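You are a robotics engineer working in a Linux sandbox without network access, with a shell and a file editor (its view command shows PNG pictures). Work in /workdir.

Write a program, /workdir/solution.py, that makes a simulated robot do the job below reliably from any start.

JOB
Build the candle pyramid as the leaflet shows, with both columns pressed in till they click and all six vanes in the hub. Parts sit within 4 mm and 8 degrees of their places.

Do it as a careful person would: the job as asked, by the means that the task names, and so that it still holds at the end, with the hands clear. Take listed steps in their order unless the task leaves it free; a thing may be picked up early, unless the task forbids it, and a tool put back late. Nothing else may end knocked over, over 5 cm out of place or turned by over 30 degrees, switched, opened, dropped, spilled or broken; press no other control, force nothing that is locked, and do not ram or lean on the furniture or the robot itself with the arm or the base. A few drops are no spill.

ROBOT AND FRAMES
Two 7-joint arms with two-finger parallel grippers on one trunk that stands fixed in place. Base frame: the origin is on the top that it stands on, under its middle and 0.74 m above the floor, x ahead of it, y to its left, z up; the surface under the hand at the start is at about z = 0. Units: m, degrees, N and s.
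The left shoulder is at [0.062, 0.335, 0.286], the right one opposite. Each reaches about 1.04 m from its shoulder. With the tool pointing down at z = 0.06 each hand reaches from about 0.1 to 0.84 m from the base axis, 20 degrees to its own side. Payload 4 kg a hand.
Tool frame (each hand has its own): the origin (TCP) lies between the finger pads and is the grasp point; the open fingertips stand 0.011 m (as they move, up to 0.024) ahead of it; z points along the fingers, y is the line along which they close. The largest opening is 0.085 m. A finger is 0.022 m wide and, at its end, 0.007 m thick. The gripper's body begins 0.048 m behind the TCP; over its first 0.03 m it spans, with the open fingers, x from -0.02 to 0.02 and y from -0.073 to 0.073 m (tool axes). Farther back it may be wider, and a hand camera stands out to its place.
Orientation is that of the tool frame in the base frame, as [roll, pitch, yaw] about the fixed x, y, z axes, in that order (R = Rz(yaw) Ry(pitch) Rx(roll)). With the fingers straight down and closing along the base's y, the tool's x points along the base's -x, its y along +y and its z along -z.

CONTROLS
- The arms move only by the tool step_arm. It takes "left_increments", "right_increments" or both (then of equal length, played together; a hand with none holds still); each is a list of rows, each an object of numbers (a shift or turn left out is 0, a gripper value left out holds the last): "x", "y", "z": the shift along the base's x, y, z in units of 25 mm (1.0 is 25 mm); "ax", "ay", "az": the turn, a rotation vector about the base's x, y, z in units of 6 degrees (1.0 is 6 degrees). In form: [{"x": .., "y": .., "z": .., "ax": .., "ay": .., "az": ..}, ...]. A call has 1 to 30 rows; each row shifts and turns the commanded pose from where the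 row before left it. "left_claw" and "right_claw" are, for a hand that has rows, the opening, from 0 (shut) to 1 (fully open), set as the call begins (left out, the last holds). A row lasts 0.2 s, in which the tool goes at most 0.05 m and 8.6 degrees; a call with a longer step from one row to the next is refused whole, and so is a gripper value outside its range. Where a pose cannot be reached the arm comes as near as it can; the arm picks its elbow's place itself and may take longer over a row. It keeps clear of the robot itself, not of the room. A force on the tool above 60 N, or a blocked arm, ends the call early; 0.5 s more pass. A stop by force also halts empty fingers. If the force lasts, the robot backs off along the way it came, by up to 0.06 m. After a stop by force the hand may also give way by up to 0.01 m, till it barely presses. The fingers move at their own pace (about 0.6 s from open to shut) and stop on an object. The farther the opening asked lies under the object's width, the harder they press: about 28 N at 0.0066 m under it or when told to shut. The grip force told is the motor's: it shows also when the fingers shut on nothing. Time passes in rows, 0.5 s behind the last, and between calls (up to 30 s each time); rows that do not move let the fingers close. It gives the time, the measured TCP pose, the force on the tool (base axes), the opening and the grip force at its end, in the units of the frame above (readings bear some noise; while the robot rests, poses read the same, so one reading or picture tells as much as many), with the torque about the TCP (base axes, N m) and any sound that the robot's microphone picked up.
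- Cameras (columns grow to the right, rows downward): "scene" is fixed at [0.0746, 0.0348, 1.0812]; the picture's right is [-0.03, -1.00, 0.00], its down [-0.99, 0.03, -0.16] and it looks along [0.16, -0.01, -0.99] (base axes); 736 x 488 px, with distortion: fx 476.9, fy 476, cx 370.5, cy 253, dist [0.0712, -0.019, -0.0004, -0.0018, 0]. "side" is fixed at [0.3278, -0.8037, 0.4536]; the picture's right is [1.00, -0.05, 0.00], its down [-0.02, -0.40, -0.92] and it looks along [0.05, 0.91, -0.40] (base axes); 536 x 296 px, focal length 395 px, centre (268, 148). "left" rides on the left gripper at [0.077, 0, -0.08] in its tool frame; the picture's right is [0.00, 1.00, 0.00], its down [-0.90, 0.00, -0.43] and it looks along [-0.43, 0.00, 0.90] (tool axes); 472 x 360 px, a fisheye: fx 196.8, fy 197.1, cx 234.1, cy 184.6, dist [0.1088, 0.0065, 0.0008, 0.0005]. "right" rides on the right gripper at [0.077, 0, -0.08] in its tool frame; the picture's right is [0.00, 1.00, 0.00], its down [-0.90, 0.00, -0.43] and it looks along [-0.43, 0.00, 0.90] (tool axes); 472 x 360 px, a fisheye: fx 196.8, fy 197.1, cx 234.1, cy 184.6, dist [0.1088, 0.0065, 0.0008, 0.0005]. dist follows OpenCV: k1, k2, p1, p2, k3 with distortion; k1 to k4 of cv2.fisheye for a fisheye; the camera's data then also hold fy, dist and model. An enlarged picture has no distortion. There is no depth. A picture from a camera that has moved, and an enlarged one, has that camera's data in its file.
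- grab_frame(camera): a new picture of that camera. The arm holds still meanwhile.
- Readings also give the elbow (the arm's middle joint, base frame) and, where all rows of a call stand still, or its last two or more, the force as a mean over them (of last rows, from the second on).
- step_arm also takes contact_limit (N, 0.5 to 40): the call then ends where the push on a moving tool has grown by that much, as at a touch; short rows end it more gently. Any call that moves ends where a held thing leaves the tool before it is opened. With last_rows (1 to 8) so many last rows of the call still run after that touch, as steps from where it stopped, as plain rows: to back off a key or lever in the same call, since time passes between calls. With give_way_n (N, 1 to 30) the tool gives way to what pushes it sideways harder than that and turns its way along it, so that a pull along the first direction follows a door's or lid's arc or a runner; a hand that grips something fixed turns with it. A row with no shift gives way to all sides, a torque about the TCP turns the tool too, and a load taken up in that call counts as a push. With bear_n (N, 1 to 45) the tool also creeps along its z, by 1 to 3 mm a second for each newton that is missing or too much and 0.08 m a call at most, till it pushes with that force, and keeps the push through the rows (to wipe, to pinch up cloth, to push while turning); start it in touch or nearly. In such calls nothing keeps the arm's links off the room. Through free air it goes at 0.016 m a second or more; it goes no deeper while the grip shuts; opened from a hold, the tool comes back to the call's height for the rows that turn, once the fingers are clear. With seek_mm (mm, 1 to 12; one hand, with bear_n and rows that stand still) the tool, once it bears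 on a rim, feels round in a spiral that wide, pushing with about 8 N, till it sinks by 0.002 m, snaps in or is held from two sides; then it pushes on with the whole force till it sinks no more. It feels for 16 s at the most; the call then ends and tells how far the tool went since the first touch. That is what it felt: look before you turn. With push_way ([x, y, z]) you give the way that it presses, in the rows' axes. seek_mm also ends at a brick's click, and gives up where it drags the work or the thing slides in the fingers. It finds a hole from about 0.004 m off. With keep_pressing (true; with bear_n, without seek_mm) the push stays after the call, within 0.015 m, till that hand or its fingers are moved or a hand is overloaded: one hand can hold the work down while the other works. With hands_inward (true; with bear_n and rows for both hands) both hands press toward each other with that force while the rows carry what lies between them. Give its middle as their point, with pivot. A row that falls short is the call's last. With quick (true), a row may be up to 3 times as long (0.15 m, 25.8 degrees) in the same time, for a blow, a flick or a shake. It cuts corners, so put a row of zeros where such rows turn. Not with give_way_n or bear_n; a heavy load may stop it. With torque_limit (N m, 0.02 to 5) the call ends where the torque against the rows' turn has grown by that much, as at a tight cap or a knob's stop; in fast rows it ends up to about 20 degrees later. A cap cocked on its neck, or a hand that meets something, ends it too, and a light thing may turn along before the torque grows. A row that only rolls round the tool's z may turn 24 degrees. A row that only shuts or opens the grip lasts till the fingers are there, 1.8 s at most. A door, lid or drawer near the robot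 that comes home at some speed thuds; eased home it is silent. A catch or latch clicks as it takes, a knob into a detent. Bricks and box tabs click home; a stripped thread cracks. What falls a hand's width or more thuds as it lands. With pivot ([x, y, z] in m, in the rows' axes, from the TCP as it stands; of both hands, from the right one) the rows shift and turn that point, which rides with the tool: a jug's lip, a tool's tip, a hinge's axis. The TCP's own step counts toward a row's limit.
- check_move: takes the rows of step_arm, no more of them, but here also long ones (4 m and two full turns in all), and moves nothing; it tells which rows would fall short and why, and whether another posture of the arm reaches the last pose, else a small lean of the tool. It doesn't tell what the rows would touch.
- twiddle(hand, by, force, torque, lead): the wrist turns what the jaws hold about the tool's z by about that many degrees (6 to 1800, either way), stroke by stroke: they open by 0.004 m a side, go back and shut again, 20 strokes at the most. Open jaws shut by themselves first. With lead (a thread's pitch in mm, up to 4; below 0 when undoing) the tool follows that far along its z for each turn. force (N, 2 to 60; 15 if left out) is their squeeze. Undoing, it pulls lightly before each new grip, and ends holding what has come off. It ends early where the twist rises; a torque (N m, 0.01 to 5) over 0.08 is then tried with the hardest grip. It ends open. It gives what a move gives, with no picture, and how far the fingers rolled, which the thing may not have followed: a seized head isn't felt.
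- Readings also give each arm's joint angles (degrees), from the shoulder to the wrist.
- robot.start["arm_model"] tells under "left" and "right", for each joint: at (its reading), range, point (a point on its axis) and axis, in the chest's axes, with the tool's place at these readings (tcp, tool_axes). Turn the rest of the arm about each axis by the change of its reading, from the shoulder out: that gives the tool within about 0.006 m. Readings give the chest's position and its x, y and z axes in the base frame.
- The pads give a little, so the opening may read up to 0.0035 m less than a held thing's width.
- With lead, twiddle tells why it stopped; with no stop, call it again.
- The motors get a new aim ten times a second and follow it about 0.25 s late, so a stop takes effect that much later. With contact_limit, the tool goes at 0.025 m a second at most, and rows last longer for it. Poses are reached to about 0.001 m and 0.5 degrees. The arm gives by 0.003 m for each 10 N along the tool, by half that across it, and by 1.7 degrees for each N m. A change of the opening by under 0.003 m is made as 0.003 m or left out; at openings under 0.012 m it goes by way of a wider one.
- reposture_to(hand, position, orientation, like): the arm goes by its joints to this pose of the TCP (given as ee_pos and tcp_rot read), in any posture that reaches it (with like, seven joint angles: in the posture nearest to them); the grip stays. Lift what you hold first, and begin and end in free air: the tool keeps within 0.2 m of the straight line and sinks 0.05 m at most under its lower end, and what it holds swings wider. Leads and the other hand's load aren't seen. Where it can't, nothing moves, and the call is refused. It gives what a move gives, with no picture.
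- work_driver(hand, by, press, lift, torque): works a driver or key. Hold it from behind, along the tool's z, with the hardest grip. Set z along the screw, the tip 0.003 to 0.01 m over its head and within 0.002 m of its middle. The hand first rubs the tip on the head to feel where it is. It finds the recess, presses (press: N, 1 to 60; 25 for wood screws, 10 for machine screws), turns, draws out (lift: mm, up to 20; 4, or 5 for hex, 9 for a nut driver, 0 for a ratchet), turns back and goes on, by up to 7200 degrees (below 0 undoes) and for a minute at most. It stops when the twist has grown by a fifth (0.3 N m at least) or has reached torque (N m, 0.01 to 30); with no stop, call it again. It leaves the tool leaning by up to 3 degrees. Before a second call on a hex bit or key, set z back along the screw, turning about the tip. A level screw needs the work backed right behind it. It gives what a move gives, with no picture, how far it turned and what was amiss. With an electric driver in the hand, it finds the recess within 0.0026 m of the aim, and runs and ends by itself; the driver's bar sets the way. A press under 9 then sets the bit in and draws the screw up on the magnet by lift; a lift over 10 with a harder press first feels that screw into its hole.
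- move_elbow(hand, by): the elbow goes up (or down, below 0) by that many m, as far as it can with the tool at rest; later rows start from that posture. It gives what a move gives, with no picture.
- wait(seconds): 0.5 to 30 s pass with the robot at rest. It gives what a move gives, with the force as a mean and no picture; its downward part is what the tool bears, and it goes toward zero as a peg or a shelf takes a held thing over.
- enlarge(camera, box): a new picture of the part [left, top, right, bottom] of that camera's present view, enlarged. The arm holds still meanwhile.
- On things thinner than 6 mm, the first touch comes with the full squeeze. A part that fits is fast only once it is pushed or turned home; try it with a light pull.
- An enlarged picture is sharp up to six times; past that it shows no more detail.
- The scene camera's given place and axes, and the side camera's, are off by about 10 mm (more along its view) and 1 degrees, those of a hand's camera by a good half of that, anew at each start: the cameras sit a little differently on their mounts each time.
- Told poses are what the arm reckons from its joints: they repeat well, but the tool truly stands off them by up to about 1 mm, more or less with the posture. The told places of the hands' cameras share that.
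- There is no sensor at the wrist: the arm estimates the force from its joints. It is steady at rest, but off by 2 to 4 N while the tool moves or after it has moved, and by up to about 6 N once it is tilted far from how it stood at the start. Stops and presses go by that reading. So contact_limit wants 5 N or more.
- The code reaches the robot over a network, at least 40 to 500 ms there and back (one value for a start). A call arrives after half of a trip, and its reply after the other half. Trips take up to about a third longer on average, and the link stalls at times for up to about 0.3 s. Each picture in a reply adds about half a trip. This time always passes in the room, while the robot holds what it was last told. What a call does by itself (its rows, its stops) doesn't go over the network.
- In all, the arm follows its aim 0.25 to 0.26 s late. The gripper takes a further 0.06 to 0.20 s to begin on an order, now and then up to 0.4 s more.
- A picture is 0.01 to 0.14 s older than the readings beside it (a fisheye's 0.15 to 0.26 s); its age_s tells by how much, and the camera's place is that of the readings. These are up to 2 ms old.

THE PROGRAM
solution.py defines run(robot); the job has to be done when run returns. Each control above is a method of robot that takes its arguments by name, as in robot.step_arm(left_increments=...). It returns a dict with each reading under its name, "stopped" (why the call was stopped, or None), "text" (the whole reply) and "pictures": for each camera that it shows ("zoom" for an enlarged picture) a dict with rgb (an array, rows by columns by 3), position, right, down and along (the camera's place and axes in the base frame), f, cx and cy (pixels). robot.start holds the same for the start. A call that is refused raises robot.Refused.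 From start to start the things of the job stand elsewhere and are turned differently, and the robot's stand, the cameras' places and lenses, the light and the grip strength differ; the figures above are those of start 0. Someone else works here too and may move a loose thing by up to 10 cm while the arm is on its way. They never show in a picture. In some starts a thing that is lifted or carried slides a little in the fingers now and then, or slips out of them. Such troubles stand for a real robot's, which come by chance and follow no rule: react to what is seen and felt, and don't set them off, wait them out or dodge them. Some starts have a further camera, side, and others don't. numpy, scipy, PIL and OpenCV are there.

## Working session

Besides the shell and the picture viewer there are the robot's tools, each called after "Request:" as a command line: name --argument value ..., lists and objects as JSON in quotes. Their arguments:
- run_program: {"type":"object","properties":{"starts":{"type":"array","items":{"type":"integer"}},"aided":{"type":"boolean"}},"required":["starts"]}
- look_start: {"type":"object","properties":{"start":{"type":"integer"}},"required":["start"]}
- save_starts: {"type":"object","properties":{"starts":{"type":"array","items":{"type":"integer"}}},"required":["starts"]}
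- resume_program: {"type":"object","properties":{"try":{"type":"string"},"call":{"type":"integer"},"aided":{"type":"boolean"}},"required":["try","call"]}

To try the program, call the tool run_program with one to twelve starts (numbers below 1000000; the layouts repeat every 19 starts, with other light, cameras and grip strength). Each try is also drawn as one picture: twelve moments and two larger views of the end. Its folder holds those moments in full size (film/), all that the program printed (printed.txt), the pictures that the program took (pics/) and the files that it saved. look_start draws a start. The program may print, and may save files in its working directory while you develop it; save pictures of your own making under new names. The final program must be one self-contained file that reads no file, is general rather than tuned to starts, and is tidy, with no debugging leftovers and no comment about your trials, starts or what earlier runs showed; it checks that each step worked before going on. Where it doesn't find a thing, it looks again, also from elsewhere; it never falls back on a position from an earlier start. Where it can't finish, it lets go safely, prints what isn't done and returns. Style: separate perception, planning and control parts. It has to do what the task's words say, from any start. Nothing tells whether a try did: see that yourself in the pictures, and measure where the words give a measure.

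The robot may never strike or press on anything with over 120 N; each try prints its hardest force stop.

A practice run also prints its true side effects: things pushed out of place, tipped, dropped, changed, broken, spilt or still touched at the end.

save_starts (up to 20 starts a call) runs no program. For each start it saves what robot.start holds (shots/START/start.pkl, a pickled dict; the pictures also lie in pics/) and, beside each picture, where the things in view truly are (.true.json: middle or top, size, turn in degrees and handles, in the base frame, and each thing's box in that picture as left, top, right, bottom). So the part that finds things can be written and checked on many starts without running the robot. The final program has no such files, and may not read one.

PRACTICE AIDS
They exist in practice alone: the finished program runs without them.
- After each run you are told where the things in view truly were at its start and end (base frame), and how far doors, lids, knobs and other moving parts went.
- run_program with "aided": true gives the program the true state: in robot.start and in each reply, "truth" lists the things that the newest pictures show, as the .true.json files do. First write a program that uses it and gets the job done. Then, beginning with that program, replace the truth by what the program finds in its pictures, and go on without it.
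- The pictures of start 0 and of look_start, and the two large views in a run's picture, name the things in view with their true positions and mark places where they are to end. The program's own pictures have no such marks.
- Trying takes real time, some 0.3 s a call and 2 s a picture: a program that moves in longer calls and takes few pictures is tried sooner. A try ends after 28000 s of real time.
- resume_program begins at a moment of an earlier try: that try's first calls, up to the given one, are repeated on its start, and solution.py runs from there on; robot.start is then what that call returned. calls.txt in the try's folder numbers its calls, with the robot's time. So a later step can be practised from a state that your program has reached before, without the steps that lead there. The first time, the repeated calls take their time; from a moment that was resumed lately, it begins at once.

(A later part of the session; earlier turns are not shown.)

```bash
cd /workdir; cat src/k_scout.py src/e_room.py
```

```text
# ======================================================================================================================
# Control 2: taking pictures to keep track of the things
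# ======================================================================================================================

BOARDS = ("base", "holder", "rack")
OVERVIEWS = (("left", 0.25, 90), ("right", 0.85, -90), ("left", 0.35, 0), ("right", 0.78, 0), ("left", 0.5, 170),
             ("right", 0.65, -170))
ROUND_VIEWS = (("left", 115, 22), ("right", -115, 22), ("left", 55, 45), ("right", -55, 45))


class Scout:
    """Finds the things, and measures them from close by."""

    def __init__(self, rig, room, mover):
        self.rig, self.room, self.mover, self.mats = rig, room, mover, {}

    def _overview(self, turned_by):
        """Pictures of the whole work top from both hands."""
        pictures = []
        for hand, from_left, side in OVERVIEWS:
            if self.mover.aim(hand, self.room.spot(0.42, from_left), views_about(side + turned_by, 74, 0.46)):
                pictures += [self.rig.picture(hand, [x, y, x + 150, y + 125]) for x in (90, 228) for y in (0, 110)]
        if {picture.hand for picture in pictures} != set(HANDS):
            raise Setback("the cameras found no view of the work top")
        return pictures

    def _nearest_hand(self, place):
        return min(HANDS, key=lambda hand: abs(norm(self.rig.arms[hand].shoulder[:2] - place[:2]) - 0.35))

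    def _views_of(self, place, radius, views, **doubt):
        """Pictures of what lies round a place, from some (hand, heading, elevation, distance)."""
        pictures = []
        for hand, *view in views:
            if norm((self.rig.tool(other_hand(hand))[:3, 3] - place) * [1, 1, 0.5]) < 0.2:
                self.mover.park(other_hand(hand))
            if self.mover.aim(hand, place, views_about(*view)):
                pictures.append(self.rig.picture_of(hand, place[None], radius, **doubt))
        return pictures

    def _bounds(self):
        return self.room.spot(0.79, 1.25), self.room.spot(-0.03, -0.04)

    def first_survey(self, turned_by):
        """Finds the boards, calibrates the cameras on them, and then finds the parts, the walls and the clutter."""
        rig, room, pictures = self.rig, self.room, self._overview(turned_by)
        self.mats = {hand: mat_colour(p.smooth / p.GRAIN for p in pictures if p.hand == hand) for hand in HANDS}
        volume = Volume(pictures, self.mats, *self._bounds(), top=0.025)
        guesses = {kind: proposals[0][1] for kind in BOARDS if (proposals := volume.propose(kind, 3))}
        close = "base" in guesses and self._views_of(guesses["base"][:3, 3], 0.15, [
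            (hand, side + turned_by, 55, 0.44) for hand, side in (("right", -110), ("right", -10), ("left", 110), ("left", 10))])
        if not close:
            raise Setback("the base wasn't seen")
        pictures += close
        for views_of_base in (close[-1:], close):
            boards = [examine(kind, guess, views_of_base if kind == "base" else pictures, self.mats, (), (14, 14, 0.2),
                              (0.1, 0.1, 5)) for kind, guess in guesses.items()]
            lenses, offsets, support = calibrate(pictures, boards)
            guesses = {board.kind: board.pose for board in boards}
        if support < 0.6:
            raise Setback("the cameras couldn't be calibrated")
        rig.lenses, rig.offsets = {hand: lens.value for hand, lens in lenses.items()}, offsets
        for board in boards:
            if board.score > 0.5:
                room.enter(board)
        volume = Volume(pictures, self.mats, *self._bounds())
        self._find_lost(volume, pictures)
        room.walls = walls_round(volume.mat())
        feet = [(MAST, np.eye(4)), *((PILLAR, pose(arm.shoulder * [1, 1, 0])) for arm in rig.arms.values())]
        room.clutter = volume.clutter(room.blockers() + feet, room.walls)

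    def _find_lost(self, volume, pictures):
        """Gives the lost things that some pictures show, entered in the room."""
        room = self.room
        wanted = collections.Counter(thing.kind for thing in room.lost)
        return [room.enter(found) for found in find_parts(volume, pictures, self.mats, wanted, room.things, room.lost)]

    def _study_knob(self, knob, pictures):
        """Finds which way the hole of a knob that may have rolled points, from some pictures and more from all round."""
        views = [(self._nearest_hand(knob.middle), side, 40, 0.29) for side in (45, 135, -135, -45)]
        pictures = [picture for picture in pictures if picture.shows(picture.project(knob.middle), 30)][:4]
        pictures += self._views_of(knob.middle, 0.015, views, shift=0.8)
        self.room.move(knob, knob_pose(knob, pictures, self.room.blockers(knob)))

    def _update(self, pictures, low, high):
        """Checks the loose things in a box against some pictures, and looks there for the lost ones."""
        room = self.room
        for thing in (t for t in room.things if t.state == LOOSE):
            if (low[:2] < thing.middle[:2]).all() and (thing.middle[:2] < high[:2]).all():
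                seen = examine(thing.kind, thing.pose, pictures, self.mats, room.blockers(thing), (3, 3, 1), 2, spun=True)
                if seen.score > 0.5:
                    room.move(thing, polish(seen, pictures, self.mats, room.blockers(thing)).pose)
                elif seen.score > 0:
                    room.lose(thing)
        for thing in self._find_lost(Volume(pictures, self.mats, low, high), pictures):
            if thing.kind == "knob":
                self._study_knob(thing, pictures)

    def survey(self, turned_by=0.0):
        self._update(self._overview(turned_by), *self._bounds())

    def search(self, place, turned_by=0.0):
        """Looks for lost things round a place on the top."""
        place = place * [1, 1, 0]
        views = [(self._nearest_hand(place), side + turned_by, 66, 0.42) for side in (-120, 0, 120)]
        pictures = self._views_of(place, 0.17, views)
        if len(pictures) > 1:
            self._update(pictures, place - 0.16, place + 0.16)

    def confirm(self, hand, part):
        """Measures a part anew from a hand that hovers over it; whether it was there.

        A part that has been missed before, and then found there again, needn't show as well.
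        """
        shape, picture = part.shape, self.rig.picture_of(hand, part.corners, 0.012, shift=(0.2, 0.2, 5))
        place = Unknown(part.pose @ pose(shape.middle), (2, 2, 0.7), (1.5, 1.5, 6))
        sighting = Sighting(picture, shape, [place, pose(-shape.middle)], self.room.blockers(part))
        part.score = fit([sighting], [place, picture.wobble], 0.01) * min(1.0, 0.5 + colour_support([sighting], self.mats))
        if part.score < max(0.4, (0.48 if part.kind in ("hub", "tree", "toadstool") else 0.65) - 0.13 * part.misses):
            part.misses += 1
            return False
        self.room.move(part, place.value @ pose(-shape.middle))
        return True

    def watch(self, hand, part, stage, used=()):
        """Puts the free hand's camera where it sees how a part meets its seat; whether that could be done.

        It keeps away from the places of the eyes that have been used.
        """
        rig, watcher, mouths = self.rig, other_hand(hand), stage.mouths()
        shown = [(thing.shape, thing.pose) for thing in (part, *stage.guides)]
        scene = mouths, rig.camera(hand)[:3, 3], used, shown, self.room.blockers(part, *stage.guides) + rig.cover(watcher)[1:]
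        views, present = watch_views(self.mover.within_reach(watcher), *scene), carry(inverse(rig.camera(watcher)), mouths.mean(0))
        if views and norm(present) < 0.36 and angle_between(present, turn(X, 16) @ Z) < 14:
            if watch_cost(rig.camera(watcher)[:3, 3], *scene) < 25 + min(view[3] for view in views):
                return True
        return self.mover.aim(watcher, mouths.mean(0), views)

    def measure(self, part, chain, stage, places, hands, reach, guesses):
        """Fits a part, placed by a chain, together with its seat to new pictures; the first hand is the one that works.

        The guesses are further values to try for the chain's unknown.
        Gives the support of the part, of the seat's guides, and of these with all that carries them.
        """
        points = np.vstack([stage.mouths(), carry(part.pose, MOUTHS.get(part.kind, np.zeros((1, 3))) * MM)])
        pictures = [self.rig.picture_of(hand, points, 0.03, shift=shift, twist=twist)
                    for hand, shift, twist in zip(hands, (0.3, 0.8), (0.05, 0.15))]
        own = [Sighting(picture, part.shape, chain, self.room.blockers(part)) for picture in pictures]
        place, = (link for link in chain if isinstance(link, Unknown))
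        fit_from([place.value, *guesses], own, place)
        supports = places.fit(self.room, stage.guides, pictures, reach, own, [place], part)
        return support_of(own), *supports

    def inspect(self, seats, turned_by=0.0):
        """Looks at the pyramid from all round, and books in some seats just the parts that are seen in them."""
        room, (base,) = self.room, self.room.all("base")
        pictures = self._views_of(carry(base.pose, 0.11 * Z), 0.135, [
            (hand, side + turned_by, elevation, 0.36) for hand, side, elevation in ROUND_VIEWS])
        if len(pictures) < 2:
            raise Setback("the cameras found no views of the pyramid")
        if Places([base]).fit(room, [base], pictures, 0.008)[0] < SEEN:
            room.lose(base)
            raise Setback("the pyramid isn't where it was")
        for carrier in (thing for thing in room.all("turntable", "hub") if thing.state == FITTED):
            self._inspect_spin(carrier, pictures)
        for taken, seat in itertools.product((True, False), seats):
            if bool(seat.part) == taken and all(guide is base or guide.state == FITTED for guide in seat.stages[0].guides):
                self._inspect_seat(seat, pictures)

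    def _inspect_spin(self, carrier, pictures):
        """Finds how a part that can spin is turned, by its own edges and those of the parts in its holes."""
        room = self.room
        riders = [thing for thing in room.things if thing.carrier is carrier and thing.kind != "hub"]
        room.move(carrier, carrier.pose @ spin(best_turn(carrier, riders, pictures, room.blockers(carrier, *riders))))
        places = Places([carrier])
        riding = [Sighting(picture, rider.shape, [*places.chain(carrier), inverse(carrier.pose) @ rider.pose],
                           room.blockers(rider)) for rider in riders for picture in pictures]
        places.fit(room, [carrier], pictures, 0.002, riding)

    def _suspect(self, seat, kind):
        """The part of a kind that is the likeliest to be in a seat where none is booked; None if all are fitted."""
        def likelihood(part):
            return part.state == LOOSE and norm(part.pose[:3, 3] - seat.pose[:3, 3]) < 0.015, part.state == LOST, -part.score
        return max((part for part in self.room.all(kind) if part.state != FITTED), key=likelihood, default=None)

    def _inspect_seat(self, seat, pictures):
        room, booked = self.room, seat.part
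        for part in [booked] if booked else filter(None, (self._suspect(seat, kind) for kind in seat.kinds)):
            place = Unknown(part.pose if booked else seat.nearest(seat.pose), 2, (3, 3, 4))
            sightings = [Sighting(picture, part.shape, [place], room.blockers(part)) for picture in pictures]
            score = fit(sightings, [place], 0.003) * min(1.0, 0.6 + colour_support(sightings, self.mats))
            height = seat.height_of(place.value, 1.8 if booked else 1.0)
            if sum(len(s.points) for s in sightings) < 40:
                return
            if height is not None and score > (0.32 if booked else 0.5):
                room.move(part, place.value)
                seat.book(part)
                seat.pushes_due = int(height > max(seat.leeway, 2.2 * MM) or (part.kind == "column" and not booked))
                return
        if booked:
            room.lose(booked)


# ======================================================================================================================
# Perception 2: the room and what is known to stand in it
# ======================================================================================================================

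def walls_round(points):
    """The back wall and the left wall as (normal, offset), from points of the mat: they stand where it ends."""
    flat = points - points.mean(0)
    yaw = min(np.arange(-20, 20.1, 0.25), key=lambda a: np.ptp(flat @ turn(Z, a)[:, 0]) + (flat @ turn(Z, a)[:, 1]).max())
    return [(normal, (points @ normal).max()) for normal in turn(Z, yaw).T[:2]]


def mat_colour(images):
    """The mat's colour as one camera shows it in some images."""
    rgb = np.vstack([image[::4, ::4].reshape(-1, 3) for image in images]).astype(float)
    red, green, blue = rgb.T
    greenish = (green > red) & (green ** 2 > 1.15 * red * blue) & (green > 50)
    return np.median(rgb[greenish], 0) if greenish.any() else np.array([128.0, 150.0, 123.0])


def mat_points(data):
    """Points of the green mat that a picture shows, going by the camera's data as they are told."""
    rgb = cv2.GaussianBlur(data["rgb"], (0, 0), 1.2).astype(float) + 4
    rgb /= mat_colour([rgb])
    green = ndimage.binary_opening((rgb[..., 1] > 0.945 * rgb[..., 0]) & (rgb[..., 1] > 0.85 * rgb[..., 2]), iterations=3)
    labels, _ = ndimage.label(green)
    pixels = np.argwhere(green & (np.bincount(labels.ravel())[labels] > 600))[::3, ::-1].astype(float)
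    if not len(pixels):
        return np.zeros((0, 3))
    matrix = np.array([[data["f"], 0, data["cx"]], [0, data.get("fy", data["f"]), data["cy"]], [0, 0, 1]])
    flat = cv2.undistortPoints(pixels[:, None], matrix, np.array(data.get("dist", np.zeros(5)), float))[:, 0]
    rays = np.column_stack([flat, np.ones(len(flat))]) @ np.array([data["right"], data["down"], data["along"]])
    return data["position"] - rays * data["position"][2] / rays[:, 2:]


def find_walls(pictures):
    """The walls round the mat in some pictures; None if they show too little of it."""
    points = np.vstack([mat_points(data) for data in pictures])
    return walls_round(points) if len(points) > 2000 else None


LOST, LOOSE, HELD, FITTED = "lost", "loose", "held", "fitted"


@dataclass(eq=False)
class Thing:
    """Something of the kit, where it was last seen. A fitted part moves with its carrier.

    Misses count the close looks that didn't bear it out, unreached the tries that didn't get it into the fingers.
    """

    kind: str
    pose: np.ndarray = None
    score: float = 0.0
    state: str = LOST
    seat: "Seat" = None
    misses: int = 0
    unreached: int = 0

    @property
    def carrier(self):
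        return self.seat and self.seat.carrier

    @property
    def lineage(self):
        """The thing and all that carries it, from the bottom up."""
        return [*self.carrier.lineage, self] if self.seat else [self]

    @property
    def shape(self):
        return SHAPES[self.kind]

    @property
    def middle(self):
        return carry(self.pose, self.shape.middle)

    @property
    def corners(self):
        return carry(self.pose, self.shape.corners)


class Room:
    """The walls, the camera's mast, the things of the kit, and the clutter that is none of these."""

    WALL_MARGIN, CLUTTER_RADIUS = 0.01, 0.002

    def __init__(self, walls):
        self.walls, self.kit = walls, [Thing(kind) for kind, count in KIT.items() for _ in range(count)]
        x, y = (grid.ravel() for grid in np.meshgrid(np.arange(0, 0.75, 0.015), np.arange(0, 1.5, 0.015)))
        self.clutter = self.spot(x, y, np.clip(0.37 - x, 0.195, 0.28))

    def spot(self, from_back, from_left, height=0.0):
        """The place at some distances from the two walls."""
        (back, to_back), (left, to_left) = self.walls
        return sum(np.multiply.outer(length, way) for length, way in
                   ((to_back - from_back, back), (to_left - from_left, left), (height, Z)))

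    @property
    def things(self):
        """All that is known to stand somewhere."""
        return [thing for thing in self.kit if thing.lineage[0].state == LOOSE]

    @property
    def lost(self):
        return [thing for thing in self.kit if thing.state == LOST]

    def all(self, *kinds):
        return [thing for thing in self.kit if thing.kind in kinds]

    def move(self, thing, where):
        for rider in self.kit:
            if rider.carrier is thing:
                self.move(rider, where @ inverse(thing.pose) @ rider.pose)
        thing.pose = where

    def enter(self, found):
        """Takes a thing that was found for the nearest lost one of its kind."""
        lost = [thing for thing in self.lost if thing.kind == found.kind]
        thing = min(lost, key=lambda t: math.inf if t.pose is None else norm(t.middle - found.middle))
        if thing.kind == "base" and thing.pose is not None and thing.pose[:3, 0] @ found.pose[:3, 0] < 0:
            found.pose = found.pose @ spin(180)
        self.move(thing, found.pose)
        thing.state, thing.score = LOOSE, found.score
        self._sweep(thing)
        return thing

    def lose(self, thing):
        """Takes a thing for lost, and frees its seat and those on it."""
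        if thing.seat:
            for rider in [rider for rider in self.kit if rider.carrier is thing]:
                self.lose(rider)
            thing.seat.part = None
        thing.state, thing.seat = LOST, None

    def _sweep(self, thing):
        """Forgets the clutter that a thing had been taken for."""
        near = cKDTree(carry(thing.pose, thing.shape.skin)[:, :2]).query(self.clutter[:, :2], distance_upper_bound=0.012)[0]
        self.clutter = self.clutter[np.isinf(near) | (self.clutter[:, 2] > thing.corners[:, 2].max() + 0.03)]

    def blockers(self, *but):
        return [(thing.shape, thing.pose) for thing in self.things if thing not in but]

    def clouds(self, *but):
        return [(MAST.skin, 0.014), (self.clutter, self.CLUTTER_RADIUS),
                *((carry(thing.pose, thing.shape.skin), 0.0) for thing in self.things if thing not in but)]

    def limits(self):
        return [(normal, offset - self.WALL_MARGIN) for normal, offset in self.walls]
```

```bash
cd /workdir; cat dev/sv2.py dev/d8.py dev/d6.py; cat dev/sim.py | head -80; cd dev; python3 d8.py 027_start44 0.315 -0.50 0.02
```

```text
"""sv2.py RUN CALL KIND: a shove planned and drawn"""
from d6 import *
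ims=[]
for a in sys.argv[1:]:
    run,call,kind=a.split(':'); job=make(run,None if call=='-' else call)
    for v in [t for t in job.room.all(kind) if t.state==LOOSE][:2]:
        t0=time.process_time(); p=job.mover.planner(v).shove(v); im=top(job,v); n=im.shape[0]; c=v.middle; S=1300
        P=lambda p:(int(n/2-(p[1]-c[1])*S),int(n/2-(p[0]-c[0])*S))
        if p:
            T=v.pose@p.tool; print(a,p.hand,'cost %.0f tilt %.0f'%(p.cost,180-lean(T)),'way',mm(p.seat.pose[:3,3]-v.pose[:3,3]),'cpu %.1f'%(time.process_time()-t0))
            H=carry(T,gripper_shape(0.).skin)
            for q in H[H[:,2]<.04]: cv2.circle(im,P(q),1,(0,140,0),-1)
            for q in carry(p.seat.pose,v.shape.skin)[::5]: cv2.circle(im,P(q),0,(0,0,0),-1)
        else: print(a,None)
        ims.append(im)
while len(ims)%4: ims.append(ims[0]*0)
cv2.imwrite('/workdir/view/a.png',np.vstack([np.hstack(ims[k:k+4]) for k in range(0,len(ims),4)]))
"""d8.py RUN x y z [first]: crops of logged pictures that show a point"""
from show import *
run=sys.argv[1]; pt=np.array([float(v) for v in sys.argv[2:5]]); first=int(sys.argv[5]) if len(sys.argv)>5 else 0; R=float(sys.argv[6]) if len(sys.argv)>6 else .09
ims=[]
for i in range(first,first+200):
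    try: P=getpic(run,i)
    except IndexError: break
    c=carry(through(P.chain),pt)
    if c[2]<=0: continue
    u=P.project(pt); r=int(R*P.focal/c[2]); im=P.rec['rgb']
    if 30<u[0]<im.shape[1]-30 and 30<u[1]<im.shape[0]-30:
        im=cv2.resize(cv2.getRectSubPix(im[...,::-1].copy(),(2*r,2*r),(float(u[0]),float(u[1]))),(360,360)); cv2.putText(im,str(i),(4,16),0,.5,(0,255,255),1); ims.append(im)
    if len(ims)==4: break
cv2.imwrite('/workdir/view/a.png',np.hstack(ims))
from sim import *
def top(job,focus,R=.17,S=1300):
    n=int(2*R*S); im=np.full((n,n,3),255,np.uint8); c=focus.middle
    P=lambda p:(int(n/2-(p[1]-c[1])*S),int(n/2-(p[0]-c[0])*S))
    sp=job.mover.space('left',(focus,),True)
    for p,r in sorted(zip(sp.points,sp.radii),key=lambda e:e[0][2]):
        z=min(p[2]/.25,1); col=(int(230-230*z),int(230-150*z),int(230))
        cv2.circle(im,P(p),int(r*S) if r>.02 else 1,col,1 if r>.02 else -1)
    for nrm,off in sp.walls:
        t=np.cross(nrm,Z); cv2.line(im,P(nrm*off-2*t),P(nrm*off+2*t),(0,0,0),1)
    for p in carry(focus.pose,focus.shape.skin): cv2.circle(im,P(p),0,(255,0,0),-1)
    return im
def opts(job,v,seats):
    P=job.mover.planner(v)
    print(v.kind,mm(v.middle),Rotation.from_matrix(v.pose[:3,:3]).as_euler('xyz',degrees=True),mm(v.corners[:,2].min()),'seat',[(mm(s.pose[:3,3]),round(heading(s.pose[:3,0]))) for s in seats])
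    for i,g in enumerate(GRASPS[v.kind]+SHIFTING_GRASPS[v.kind]):
        pk=P.picks(v,g)
        if pk: print('  ',i,g in GRASPS[v.kind],'%.0f w%.1f'%(g.cost,g.width*1e3),len(pk),'%.0f'%min(p[0] for p in pk),['%.0f'%P.cheapest(h,pk)[0] for h in HANDS],['%.0f'%P._landing(seats,g,h)[0] for h in HANDS] if g in GRASPS[v.kind] else '')
if __name__=='__main__':
    ims=[]
    for r,c in ((19,128),(20,800),(22,1041),(23,772),(24,844),(25,307)):
        job=make(f'017_start{r}',c); seats=job.open_seats(); print('==',r)
        for v in [t for t in job.room.all(*seats[0].kinds) if t.state==LOOSE][:1]:
            opts(job,v,seats); ims.append(top(job,v))
    cv2.imwrite('/workdir/view/a.png',np.vstack([np.hstack(ims[:3]),np.hstack(ims[3:6])]))
"""offline kinematic stand-in: python3 sim.py RUN CALL  (perception is taken as perfect)"""
import os,sys; os.environ['OPENBLAS_NUM_THREADS']='1'
import pickle,glob,time,traceback
src=''.join(open(f).read() for f in sorted(glob.glob('/workdir/src/*.py')))
open('/tmp/simsrc.py','w').write(src); exec(compile(src,'/tmp/simsrc.py','exec'))
np.set_printoptions(precision=3,suppress=True,linewidth=220)
LOG=[None]*4; CALLS=[0]; TAG=['']
def dd(a,b): return (difference(a,b)*[1e3,1e3,1e3,57.3,57.3,57.3]).round(2)
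WIDTH={}
class Fake:
    class Refused(Exception): pass
    def __init__(s,S):
        s.start=dict(S['readings']); s.start['pictures']={'scene':None}
        s.r={k:v for k,v in s.start.items() if k not in('pictures','arm_model')}; s.r['text']=''; s.r['stopped']=None
        s.arm={h:Arm(s.start['arm_model'][h],np.array(s.start['chest position'])) for h in HANDS}
    def set(s,h,q,T):
        s.r[h+'_joint angles']=q; s.r[h+'_ee_pos']=T[:3,3]; s.r[h+'_tcp_rot']=Rotation.from_matrix(T[:3,:3]).as_euler('xyz',degrees=True)
    def step_arm(s,**a):
        CALLS[0]+=1; s.r['text']=''
        for h in HANDS:
            if h+'_increments' in a:
                T=pose(s.r[h+'_ee_pos'],Rotation.from_euler('xyz',s.r[h+'_tcp_rot'],degrees=True).as_matrix()); Ts=[]
                for r in a[h+'_increments']:
                    N=pose(T[:3,3]+.025*np.array([r.get(k,0) for k in 'xyz']),Rotation.from_rotvec([6*r.get(k,0) for k in('ax','ay','az')],degrees=True).as_matrix()@T[:3,:3]); Ts+=line(T,N); T=N; s.r['t']+=.2
                q=s.arm[h].follow(np.array(s.r[h+'_joint angles']),Ts)
                if q is None: print('  !! cannot follow',h,np.round(s.r[h+'_joint angles'])); s.r['t']+=.7; return dict(s.r,stopped='blocked')
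                s.set(h,q[-1],T)
                if h+'_claw' in a: s.r[h+'_opening']=a[h+'_claw']*.085 or WIDTH[h]
        s.r['t']+=.7; return dict(s.r)
    def reposture_to(s,hand,position,orientation,like):
        CALLS[0]+=1; s.r['t']+=1+np.abs(np.array(like)-s.r[hand+'_joint angles']).max()/20; s.set(hand,np.array(like),s.arm[hand].tool(np.array(like))); return dict(s.r)
Scout.confirm=lambda s,h,p:True
Scout.measure=lambda s,*a:(1.,1.,1.)
for n in('first_survey','survey','search','inspect'): setattr(Scout,n,lambda s,*a:None)
_sd=Fitter.leave
def lg(s):
    _sd(s); p=s.part; p.state=LOOSE
    if True:
        up=p.pose[2,:3]; best=None
        for rest in sum(RANKED_RESTS[p.kind],[]):
            for way in [rest,*SETTLING.get((p.kind,rest),())]:
                R=resting(p.kind,*way); a=angle_between(R[2,:3],up) if p.kind in SPINS else abs(lean(R)-lean(p.pose))
                if best is None or a<best[0]: best=a,rest,R
        if best[0]<5:
            R=best[2]; k=0 if p.kind in SPINS else 2
            site=pose(p.middle*[1,1,0],turn(Z,heading(p.pose[:3,k])-heading(R[:3,k])))
            p.pose=site@resting(p.kind,*best[1]); print(' settled to',best[1])
Fitter.leave=lg
def sink(s,stage,push,tw=()):
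    h=s._height(stage); g=shifted(s.rig.aims[s.hand],-min(push,h)*stage.pose[:3,2]); s.rig.press(s.hand,g,*(swung(g,stage.pose,a) for a in tw)); s.rig.clicks+=push-h>.004; return s._height(stage)
Fitter._sink=sink
_fi=Fitter.__init__
def fi(s,scout,plan): _fi(s,scout,plan); WIDTH[plan.hand]=plan.grasp.width
Fitter.__init__=fi
t=open('/workdir/dev/trace.py').read()
t=t[:t.index('def b_fit')]
t='\n'.join(l for l in t.split('\n') if not l.startswith(("wrapm(Scout,'confirm'","wrapm(Scout,'measure'","wrapm(Scout,'inspect'","wrapm(Rig,'press'","wrapm(Fitter,'_enter'","wrapm(Fitter,'insert'","wrapm(Fitter,'pick'","for n in('first_s")))
exec(t)
def make(run,call=None):
    fs=sorted(glob.glob(f'/workdir/runs/{run}*/st/*.pkl'),key=lambda f:int(os.path.basename(f)[:-4]))
    S=pickle.load(open(fs[0] if call is None else [f for f in fs if f.endswith(f'/{call}.pkl')][0],'rb'))
    globals()['find_walls']=lambda d:S['walls']
    job=Job(Rig(Fake(S)),S['walls']); restore(job,S); job.rig.aims={h:job.rig.tool(h) for h in HANDS}; return job
if __name__=='__main__':
    d='/workdir/runs/sim_'+sys.argv[1].replace('sim_','')+'/st'; os.makedirs(d,exist_ok=True)
    wrapm(Job,'advance',None,lambda s:pickle.dump(state(s),open(d+'/%d.pkl'%CALLS[0],'wb')))
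    Job.PATIENCE=3; job=make(*sys.argv[1:]); job.build(); job.finish(); print('END t %.0f cpu %.0f'%(job.rig.readings['t'],time.process_time()))
```

View /workdir/view/a.png

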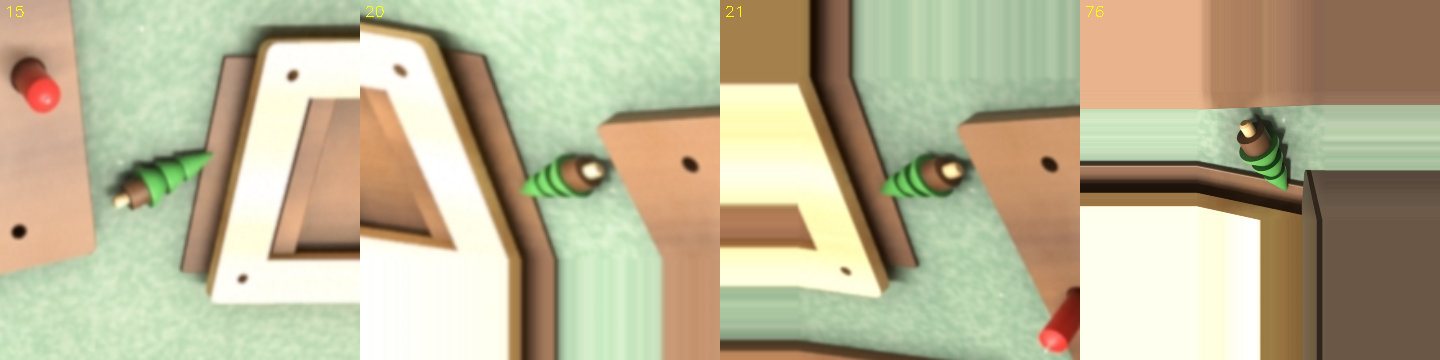

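```bash
cd /workdir; ls runs/027_start44 runs/027_start44/st; cat runs/027_start44/dev.txt | cut -c1-170 | sed -n 1,60p
```

```text
runs/027_start44:
calls.txt
dev.txt
film
film.png
lg
moves.pkl
pics
printed.txt
solution.py
st

runs/027_start44/st:
1012.pkl
1023.pkl
1057.pkl
1069.pkl
118.pkl
150.pkl
181.pkl
187.pkl
220.pkl
262.pkl
282.pkl
289.pkl
323.pkl
334.pkl
345.pkl
355.pkl
388.pkl
402.pkl
413.pkl
423.pkl
455.pkl
469.pkl
504.pkl
51.pkl
518.pkl
551.pkl
565.pkl
599.pkl
610.pkl
644.pkl
655.pkl
689.pkl
700.pkl
734.pkl
746.pkl
778.pkl
792.pkl
827.pkl
841.pkl
874.pkl
88.pkl
888.pkl
922.pkl
933.pkl
967.pkl
978.pkl
 park left True t55 c38
SURVEY t88 c51 lost [] ba82 ho92 ra81 tu93 hu93 ba98 co77 co75 va91 va90 va90 va88 va86 va86 ca97 ca96 ca94 ca92 tr82 tr71 to82 kn82 kn81 cpu 39

PLAN t88 c51 column [ 314.8 -255.5   85.3] lean 0 right Seat cost 0/42 tilt 0 side -59 cpu 40
 confirm 0.83 [-0.2  0.2 -0. ] 0.1 pic 28
 picked t132 c59 opening 5.9
 meas r sup 0.90 0.76 0.76 part [-0.   0.1  0.3  0.5  0.2  0. ] guide [0.2 0.4 0.1 0.  0.  0. ] off [-0.2 -0.5 79.7] 0.8 pic 29
 watch True t149 c66 side 61 (own 0) elev 27 dist 0.22 cpu 0.8
 meas rl sup 0.77 0.77 0.77 part [ 0.2 -0.1 -0.1 -0.4 -0.3 -0.1] guide [-0.3  0.1 -0.2  0.   0.   0. ] off [ 0.7  0.  22.3] 0.7 pic 30
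 meas rl sup 0.74 0.75 0.75 part [-0.2  0.1  0.2 -0.   0.1 -0. ] guide [-0.  -0.1 -0.   0.   0.   0. ] off [ 0.5 -0.7 13.2] 0.1 pic 32
  press t158 c75 asked -5.7 got [ 0.4 -0.4 -5. ] Fmax [-0.1  2.  -0.1] F [-0.1  1.9  0.1] 
 entered t158 c75 off [ 0.8 -0.   7.2]
  press t160 c76 asked -4.0 got [-0.7  0.1 -3.6] Fmax [-0.2  1.7 -0.3] F [-0.2  1.7 -0.3] 
  press t163 c78 asked -4.0 got [ 0.2  0.2 -2.1] Fmax [0.  1.3 2.8] F [0.  1.6 0.3] 
  press t166 c80 asked -4.6 got [ 0.4 -0.3  0. ] Fmax [-0.3  1.2  8.6] F [-0.2  2.1 -0.3] 
  press t170 c82 asked -8.2 got [-0.2  0.5 -0.1] Fmax [-0.7  1.4 14.7] F [-0.1  2.7 -0.7] 
  >> call 83 step_arm t=174 None ['heard: snap']
  press t176 c84 asked -13.1 got [ 0.  -0.6 -2.8] Fmax [-3.9 -1.2 21.5] F [-1.   2.4  0.4] 
 inserted t176 c84 clicked True off [ 0.2  0.1 -1.4] F [-1.   2.4  0.4]
 meas rl sup 0.72 0.70 0.70 part [-0.3  0.2  1.   0.   0.  -0.2] guide [-0.2  0.2  0.2  0.   0.   0.1] off [-0.   0.2 -0.5] 0.1 pic 34

PLAN t180 c88 column [ 327.4 -308.2   85.5] lean 0 right Seat cost 0/42 tilt 0 side -58 cpu 43
 confirm 0.83 [-0.2 -0.2 -0. ] 0.7 pic 36
 picked t195 c96 opening 5.9
 meas r sup 0.90 0.73 0.73 part [-0.2  0.5  0.3  0.8  0.3 -0. ] guide [ 0.7 -0.   0.2 -0.   0.  -0.2] off [-0.1  0.4 80.1] 1.0 pic 37
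 watch True t209 c101 side 41 (own -75) elev 27 dist 0.22 cpu 0.7
 meas rl sup 0.81 0.80 0.80 part [ 0.1 -0.6  0.8 -0.5 -0.2  0.3] guide [-0.   0.  -0.2  0.  -0.1  0. ] off [-0.1 -1.1 22.5] 0.8 pic 38
 meas rl sup 0.76 0.76 0.76 part [ 0.1 -0.1 -0.3 -0.1 -0.1  0.1] guide [ 0.1  0.1  0.   0.  -0.   0. ] off [ 0.1 -1.3 12.9] 0.4 pic 40
  press t217 c109 asked -5.0 got [ 0.  -0.3 -4.9] Fmax [-1.   2.3  1.2] F [-1.   2.3  1.2] 
 entered t217 c109 off [-0.5  0.7  6.6]
  press t219 c110 asked -4.1 got [ 0.6  0.1 -4.4] Fmax [-0.9  1.9  1. ] F [-0.9  1.9  1. ] 
  press t222 c112 asked -1.9 got [ 0.   0.3 -1. ] Fmax [-1.   2.   3.1] F [-0.8  2.1  1. ] 
  >> call 113 step_arm t=224 None ['heard: snap']
  press t225 c114 asked -4.3 got [-0.5 -1.1 -1.6] Fmax [-2.4  1.5  8.3] F [-1.   2.9 -0.2] 
 inserted t225 c114 clicked True off [-0.2  0.1 -0.4] F [-1.   2.9 -0.2]
 meas rl sup 0.72 0.75 0.75 part [ 0.3  0.2 -0.1 -0.2 -0.3  0.5] guide [ 0.3 -0.2  0.1  0.  -0.   0.1] off [-0.  -0.1 -0.6] 0.2 pic 42

PLAN t229 c118 turntable [ 598.1 -339.9   95.1] lean 0 right Seat cost 0/25 tilt 0 side -143 cpu 45
 confirm 0.87 [0.6 0.6 0. ] 0.1 pic 44
 picked t244 c126 opening 5.9
 meas r sup 0.81 0.73 0.73 part [ 0.7  0.2 -0.8 -0.1 -0.2 -0.5] guide [ 0.1 -1.  -0.4 -0.   0.1 -0.1] off [ 0.4  0.6 87.1] 0.4 pic 45
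 watch True t260 c132 side 41 (own -90) elev 27 dist 0.22 cpu 0.7
 meas rl sup 0.76 0.67 0.67 part [-0.  -0.1  0.6 -0.  -0.   0.4] guide [ 0.   0.4 -0.1 -0.  -0.   0. ] off [-0.1  0.1 30.6] 0.3 pic 46
 meas rl sup 0.77 0.63 0.63 part [-0.1  0.  -0.1  0.   0.   0.4] guide [-0.   0.2 -0.   0.  -0.   0. ] off [ 0.1  0.5 21.2] 0.3 pic 48
  press t268 c140 asked -5.0 got [-1.2 -0.2 -5.1] Fmax [ 1.5  2.8 -0.5] F [ 1.5  2.8 -0.5] 
 entered t268 c140 off [ 0.3 -0.9 14.4]
  press t270 c141 asked -3.9 got [ 0.4  0.  -3.8] Fmax [1.8 1.3 0.7] F [1.8 1.3 0.7] 
  press t272 c142 asked -4.1 got [ 0.2 -0.3 -4. ] Fmax [ 1.7  1.7 -0.6] F [ 1.7  1.7 -0.6] 
  press t274 c143 asked -4.1 got [ 0.1  0.2 -3.9] Fmax [ 1.2  1.8 -0.6] F [ 1.2  1.8 -0.6] 
  press t275 c144 asked -2.9 got [ 0.2  0.2 -2.9] Fmax [0.5 0.9 0.4] F [0.5 0.9 0.4] 
  press t278 c146 asked -2.8 got [-0.5 -0.3 -0.3] Fmax [0.4 0.8 6.2] F [0. 1. 1.] 
 inserted t278 c146 clicked False off [ 0.   0.5 -0.5] F [0. 1. 1.]
 meas rl sup 0.78 0.62 0.62 part [-0.4  0.1  0.2 -0.3  0.1 -0.4] guide [ 0.3  0.1  0.1 -0.  -0.  -0. ] off [-0.2 -0.1 -0.5] 0.2 pic 50

PLAN t282 c150 turntable [307.2 -77.   98.4] lean 0 right NoneType cost 0/11 tilt 0 side -60 cpu 51
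 confirm 0.91 [-0.1 -0.5 -0. ] 0.1 pic 52

PLAN t305 c162 toadstool [ 434.6 -219.4    9.4] lean 83 right Seat cost 52/197 tilt 18 side -168 cpu 52
 confirm 0.63 [ 0.4  0.6 -0. ] 1.0 pic 53
 picked t330 c175 opening 20.4
```

```bash
cd /workdir; sed -n 60,200p runs/027_start44/dev.txt | cut -c1-150 | grep -v "meas \|press t" | head -70; ls runs/027_start44/film; cat dev/show.py | head -40
```

```text
 picked t330 c175 opening 20.4
 LOSE toadstool held [ 540.2 -339.     9.7]
Setback: the toadstool can't be brought to its place as it is held.
SURVEY t357 c187 lost [] ba82 ho92 ra81 tu91 hu93 ba98 co83 co83 va91 va90 va90 va88 va86 va86 ca97 ca96 ca94 ca92 tr82 tr71 to81 kn82 kn81 cpu 54

PLAN t357 c187 toadstool [ 540.2 -339.6    9.4] lean 83 right Seat cost 52/261 tilt 18 side -90 cpu 57
 confirm 0.55 [ 0.   0.5 -0. ] 0.7 pic 58
 picked t380 c196 opening 20.4
 park left True t384 c197
 watch True t400 c204 side 61 (own -43) elev 15 dist 0.22 cpu 0.6
 entered t408 c212 off [ 0.1 -0.8  3.4]
 inserted t415 c216 clicked False off [-0.1 -0.8 -0. ] F [-1.8  2.  -0.3]

PLAN t419 c220 turntable [309.3 -77.7  98.8] lean 2 right NoneType cost 0/11 tilt 2 side 1 cpu 63
 confirm 0.92 [ 0.3 -0.1 -0. ] 0.3 pic 66

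PLAN t449 c231 tree [ 177.1 -277.5   26.6] lean 0 left Seat cost 8/85 tilt 35 side 82 cpu 64
 park right True t454 c232
 confirm 0.90 [-0.7  0.4 -0.1] 0.8 pic 67
 picked t472 c240 opening 20.4
 watch True t494 c247 side -62 (own 15) elev 14 dist 0.28 cpu 0.8
 entered t502 c255 off [ 0.4 -0.1  3.3]
 inserted t507 c258 clicked False off [ 1.  -0.1 -0.5] F [-0.3 -0.1  4.1]

PLAN t511 c262 turntable [306.7 -77.   98.2] lean 1 right NoneType cost 0/13 tilt 1 side -16 cpu 69
 park left True t516 c263
 confirm 0.93 [ 0.7 -0.1 -0. ] 0.7 pic 75

PLAN t536 c273 tree [ 315.1 -494.6    9.4] lean 98 right Spot cost 100/236 tilt 15 side 94 cpu 76
 confirm 0.79 [ 0.9 -0.9 -0. ] 0.2 pic 76
 LOSE tree loose [ 316.  -495.1    9.2]
Setback: the fingers missed the tree.
SURVEY t581 c289 lost [] ba82 ho92 ra81 tu93 hu93 ba98 co83 co83 va91 va90 va90 va88 va86 va86 ca97 ca96 ca94 ca92 tr77 tr90 to55 kn82 kn81 cpu 77
SURVEY t628 c323 lost [] ba82 ho92 ra81 tu93 hu93 ba98 co83 co83 va91 va90 va90 va88 va86 va86 ca97 ca96 ca94 ca92 tr77 tr90 to55 kn82 kn81 cpu 92
Setback: no tree or toadstool could be taken.
 park left True t656 c332
INSPECT t659 c334 pics 104 .. 107 cpu 97
    column [ 0.2  0.1 -0.4 -0.   0.  -0. ] 0.83 
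    column [-0.  -0.1 -0.4  0.1 -0.   0. ] 0.83 
    turntable [-0.  -0.4 -0.1 -0.1 -0.  -0. ] 0.93 
    tree [-0.1 -0.3 -0.2 -0.5 -0.1  0. ] 0.90 
    toadstool [-0.4  0.1  0.5  0.2  0.6 -0. ] 0.55 

PLAN t659 c334 tree [ 304.7 -504.3    8.9] lean 100 left Spot cost 0/719 tilt 35 side 90 cpu 117
 park right True t686 c335
 confirm 0.68 [-0.5 -0.4 -0. ] 1.8 pic 108
 LOSE tree loose [ 339.4 -504.7    9.4]
Setback: no tree or toadstool could be taken.
 park left True t713 c348
SURVEY t729 c355 lost [] ba82 ho92 ra81 tu93 hu93 ba98 co83 co83 va91 va90 va90 va88 va86 va86 ca97 ca96 ca94 ca92 tr71 tr90 to55 kn82 kn81 cpu 119
SURVEY t772 c388 lost [] ba82 ho92 ra81 tu93 hu93 ba98 co83 co83 va91 va90 va90 va88 va86 va86 ca97 ca96 ca94 ca92 tr71 tr90 to55 kn82 kn81 cpu 134
Setback: no tree or toadstool could be taken.
 park right True t783 c389
 park left True t808 c400
INSPECT t810 c402 pics 136 .. 139 cpu 139
    column [ 0.1  0.1 -0.5 -0.   0.1  0. ] 0.83 
    column [ 0.  -0.  -0.5  0.1 -0.  -0. ] 0.83 
    turntable [-0.1 -0.4 -0.2 -0.1 -0.  -0. ] 0.93 
    tree [-0.3 -0.3  0.2 -0.9 -0.   0. ] 0.90 
    toadstool [ 0.  -0.1  0.3  0.2  0.4 -0. ] 0.55 

PLAN t810 c402 tree [ 324.  -502.7    8.7] lean 102 left Spot cost 0/664 tilt 35 side -90 cpu 164
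 park right True t843 c403
 confirm 0.92 [-1.5  1.  -0.1] 1.0 pic 140
 LOSE tree loose [ 282.7 -501.1    7.7]
Setback: no tree or toadstool could be taken.
 park left True t871 c416
SURVEY t887 c423 lost [] ba82 ho92 ra81 tu93 hu93 ba98 co83 co83 va91 va90 va90 va88 va86 va86 ca97 ca96 ca94 ca92 tr78 tr90 to55 kn82 kn81 cpu 165
SURVEY t934 c455 lost [] ba82 ho92 ra81 tu93 hu93 ba98 co83 co83 va91 va90 va90 va88 va86 va86 ca97 ca96 ca94 ca92 tr78 tr90 to55 kn82 kn81 cpu 181
Setback: no tree or toadstool could be taken.
00_0s.png
01_46s.png
02_139s.png
03_201s.png
04_315s.png
05_454s.png
06_727s.png
07_1066s.png
08_1332s.png
09_1562s.png
10_1950s.png
11_2224s.png
"""show.py RUN i j k ...: logged pictures with the fitted shapes drawn in"""
from lg import *
def getpic(run,i):
    p=pickle.load(open(glob.glob(f'/workdir/runs/{run}*/lg/{i}.pkl')[0],'rb')); p['rgb']=cv2.imdecode(p['rgb'],1); return topic(p)
def drawn(P,scale=1.3,shown=None):
    p=P.rec; shown=shown or p.get('shown',[]); al=[(SHAPES[k],T) for k,T in shown+p.get('others',[])]
    ss=[Sighting(P,SHAPES[k],[T],[b for b in al if b[1] is not T]) for k,T in shown]
    if ss: fit(ss,[P.wobble],0,(3,2.5))
    im=overlay(P,ss,scale); cv2.putText(im,' '.join('%s %.2f(%d)'%(s.shape.name[:3],s.support,len(s.points)) for s in ss),(4,16),0,.5,(0,255,255),1); return im
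if __name__=='__main__':
    ims=[drawn(getpic(sys.argv[1],i)) for i in sys.argv[2:]]; mont(ims,min(3,len(ims)),'/workdir/view/a.png')
```

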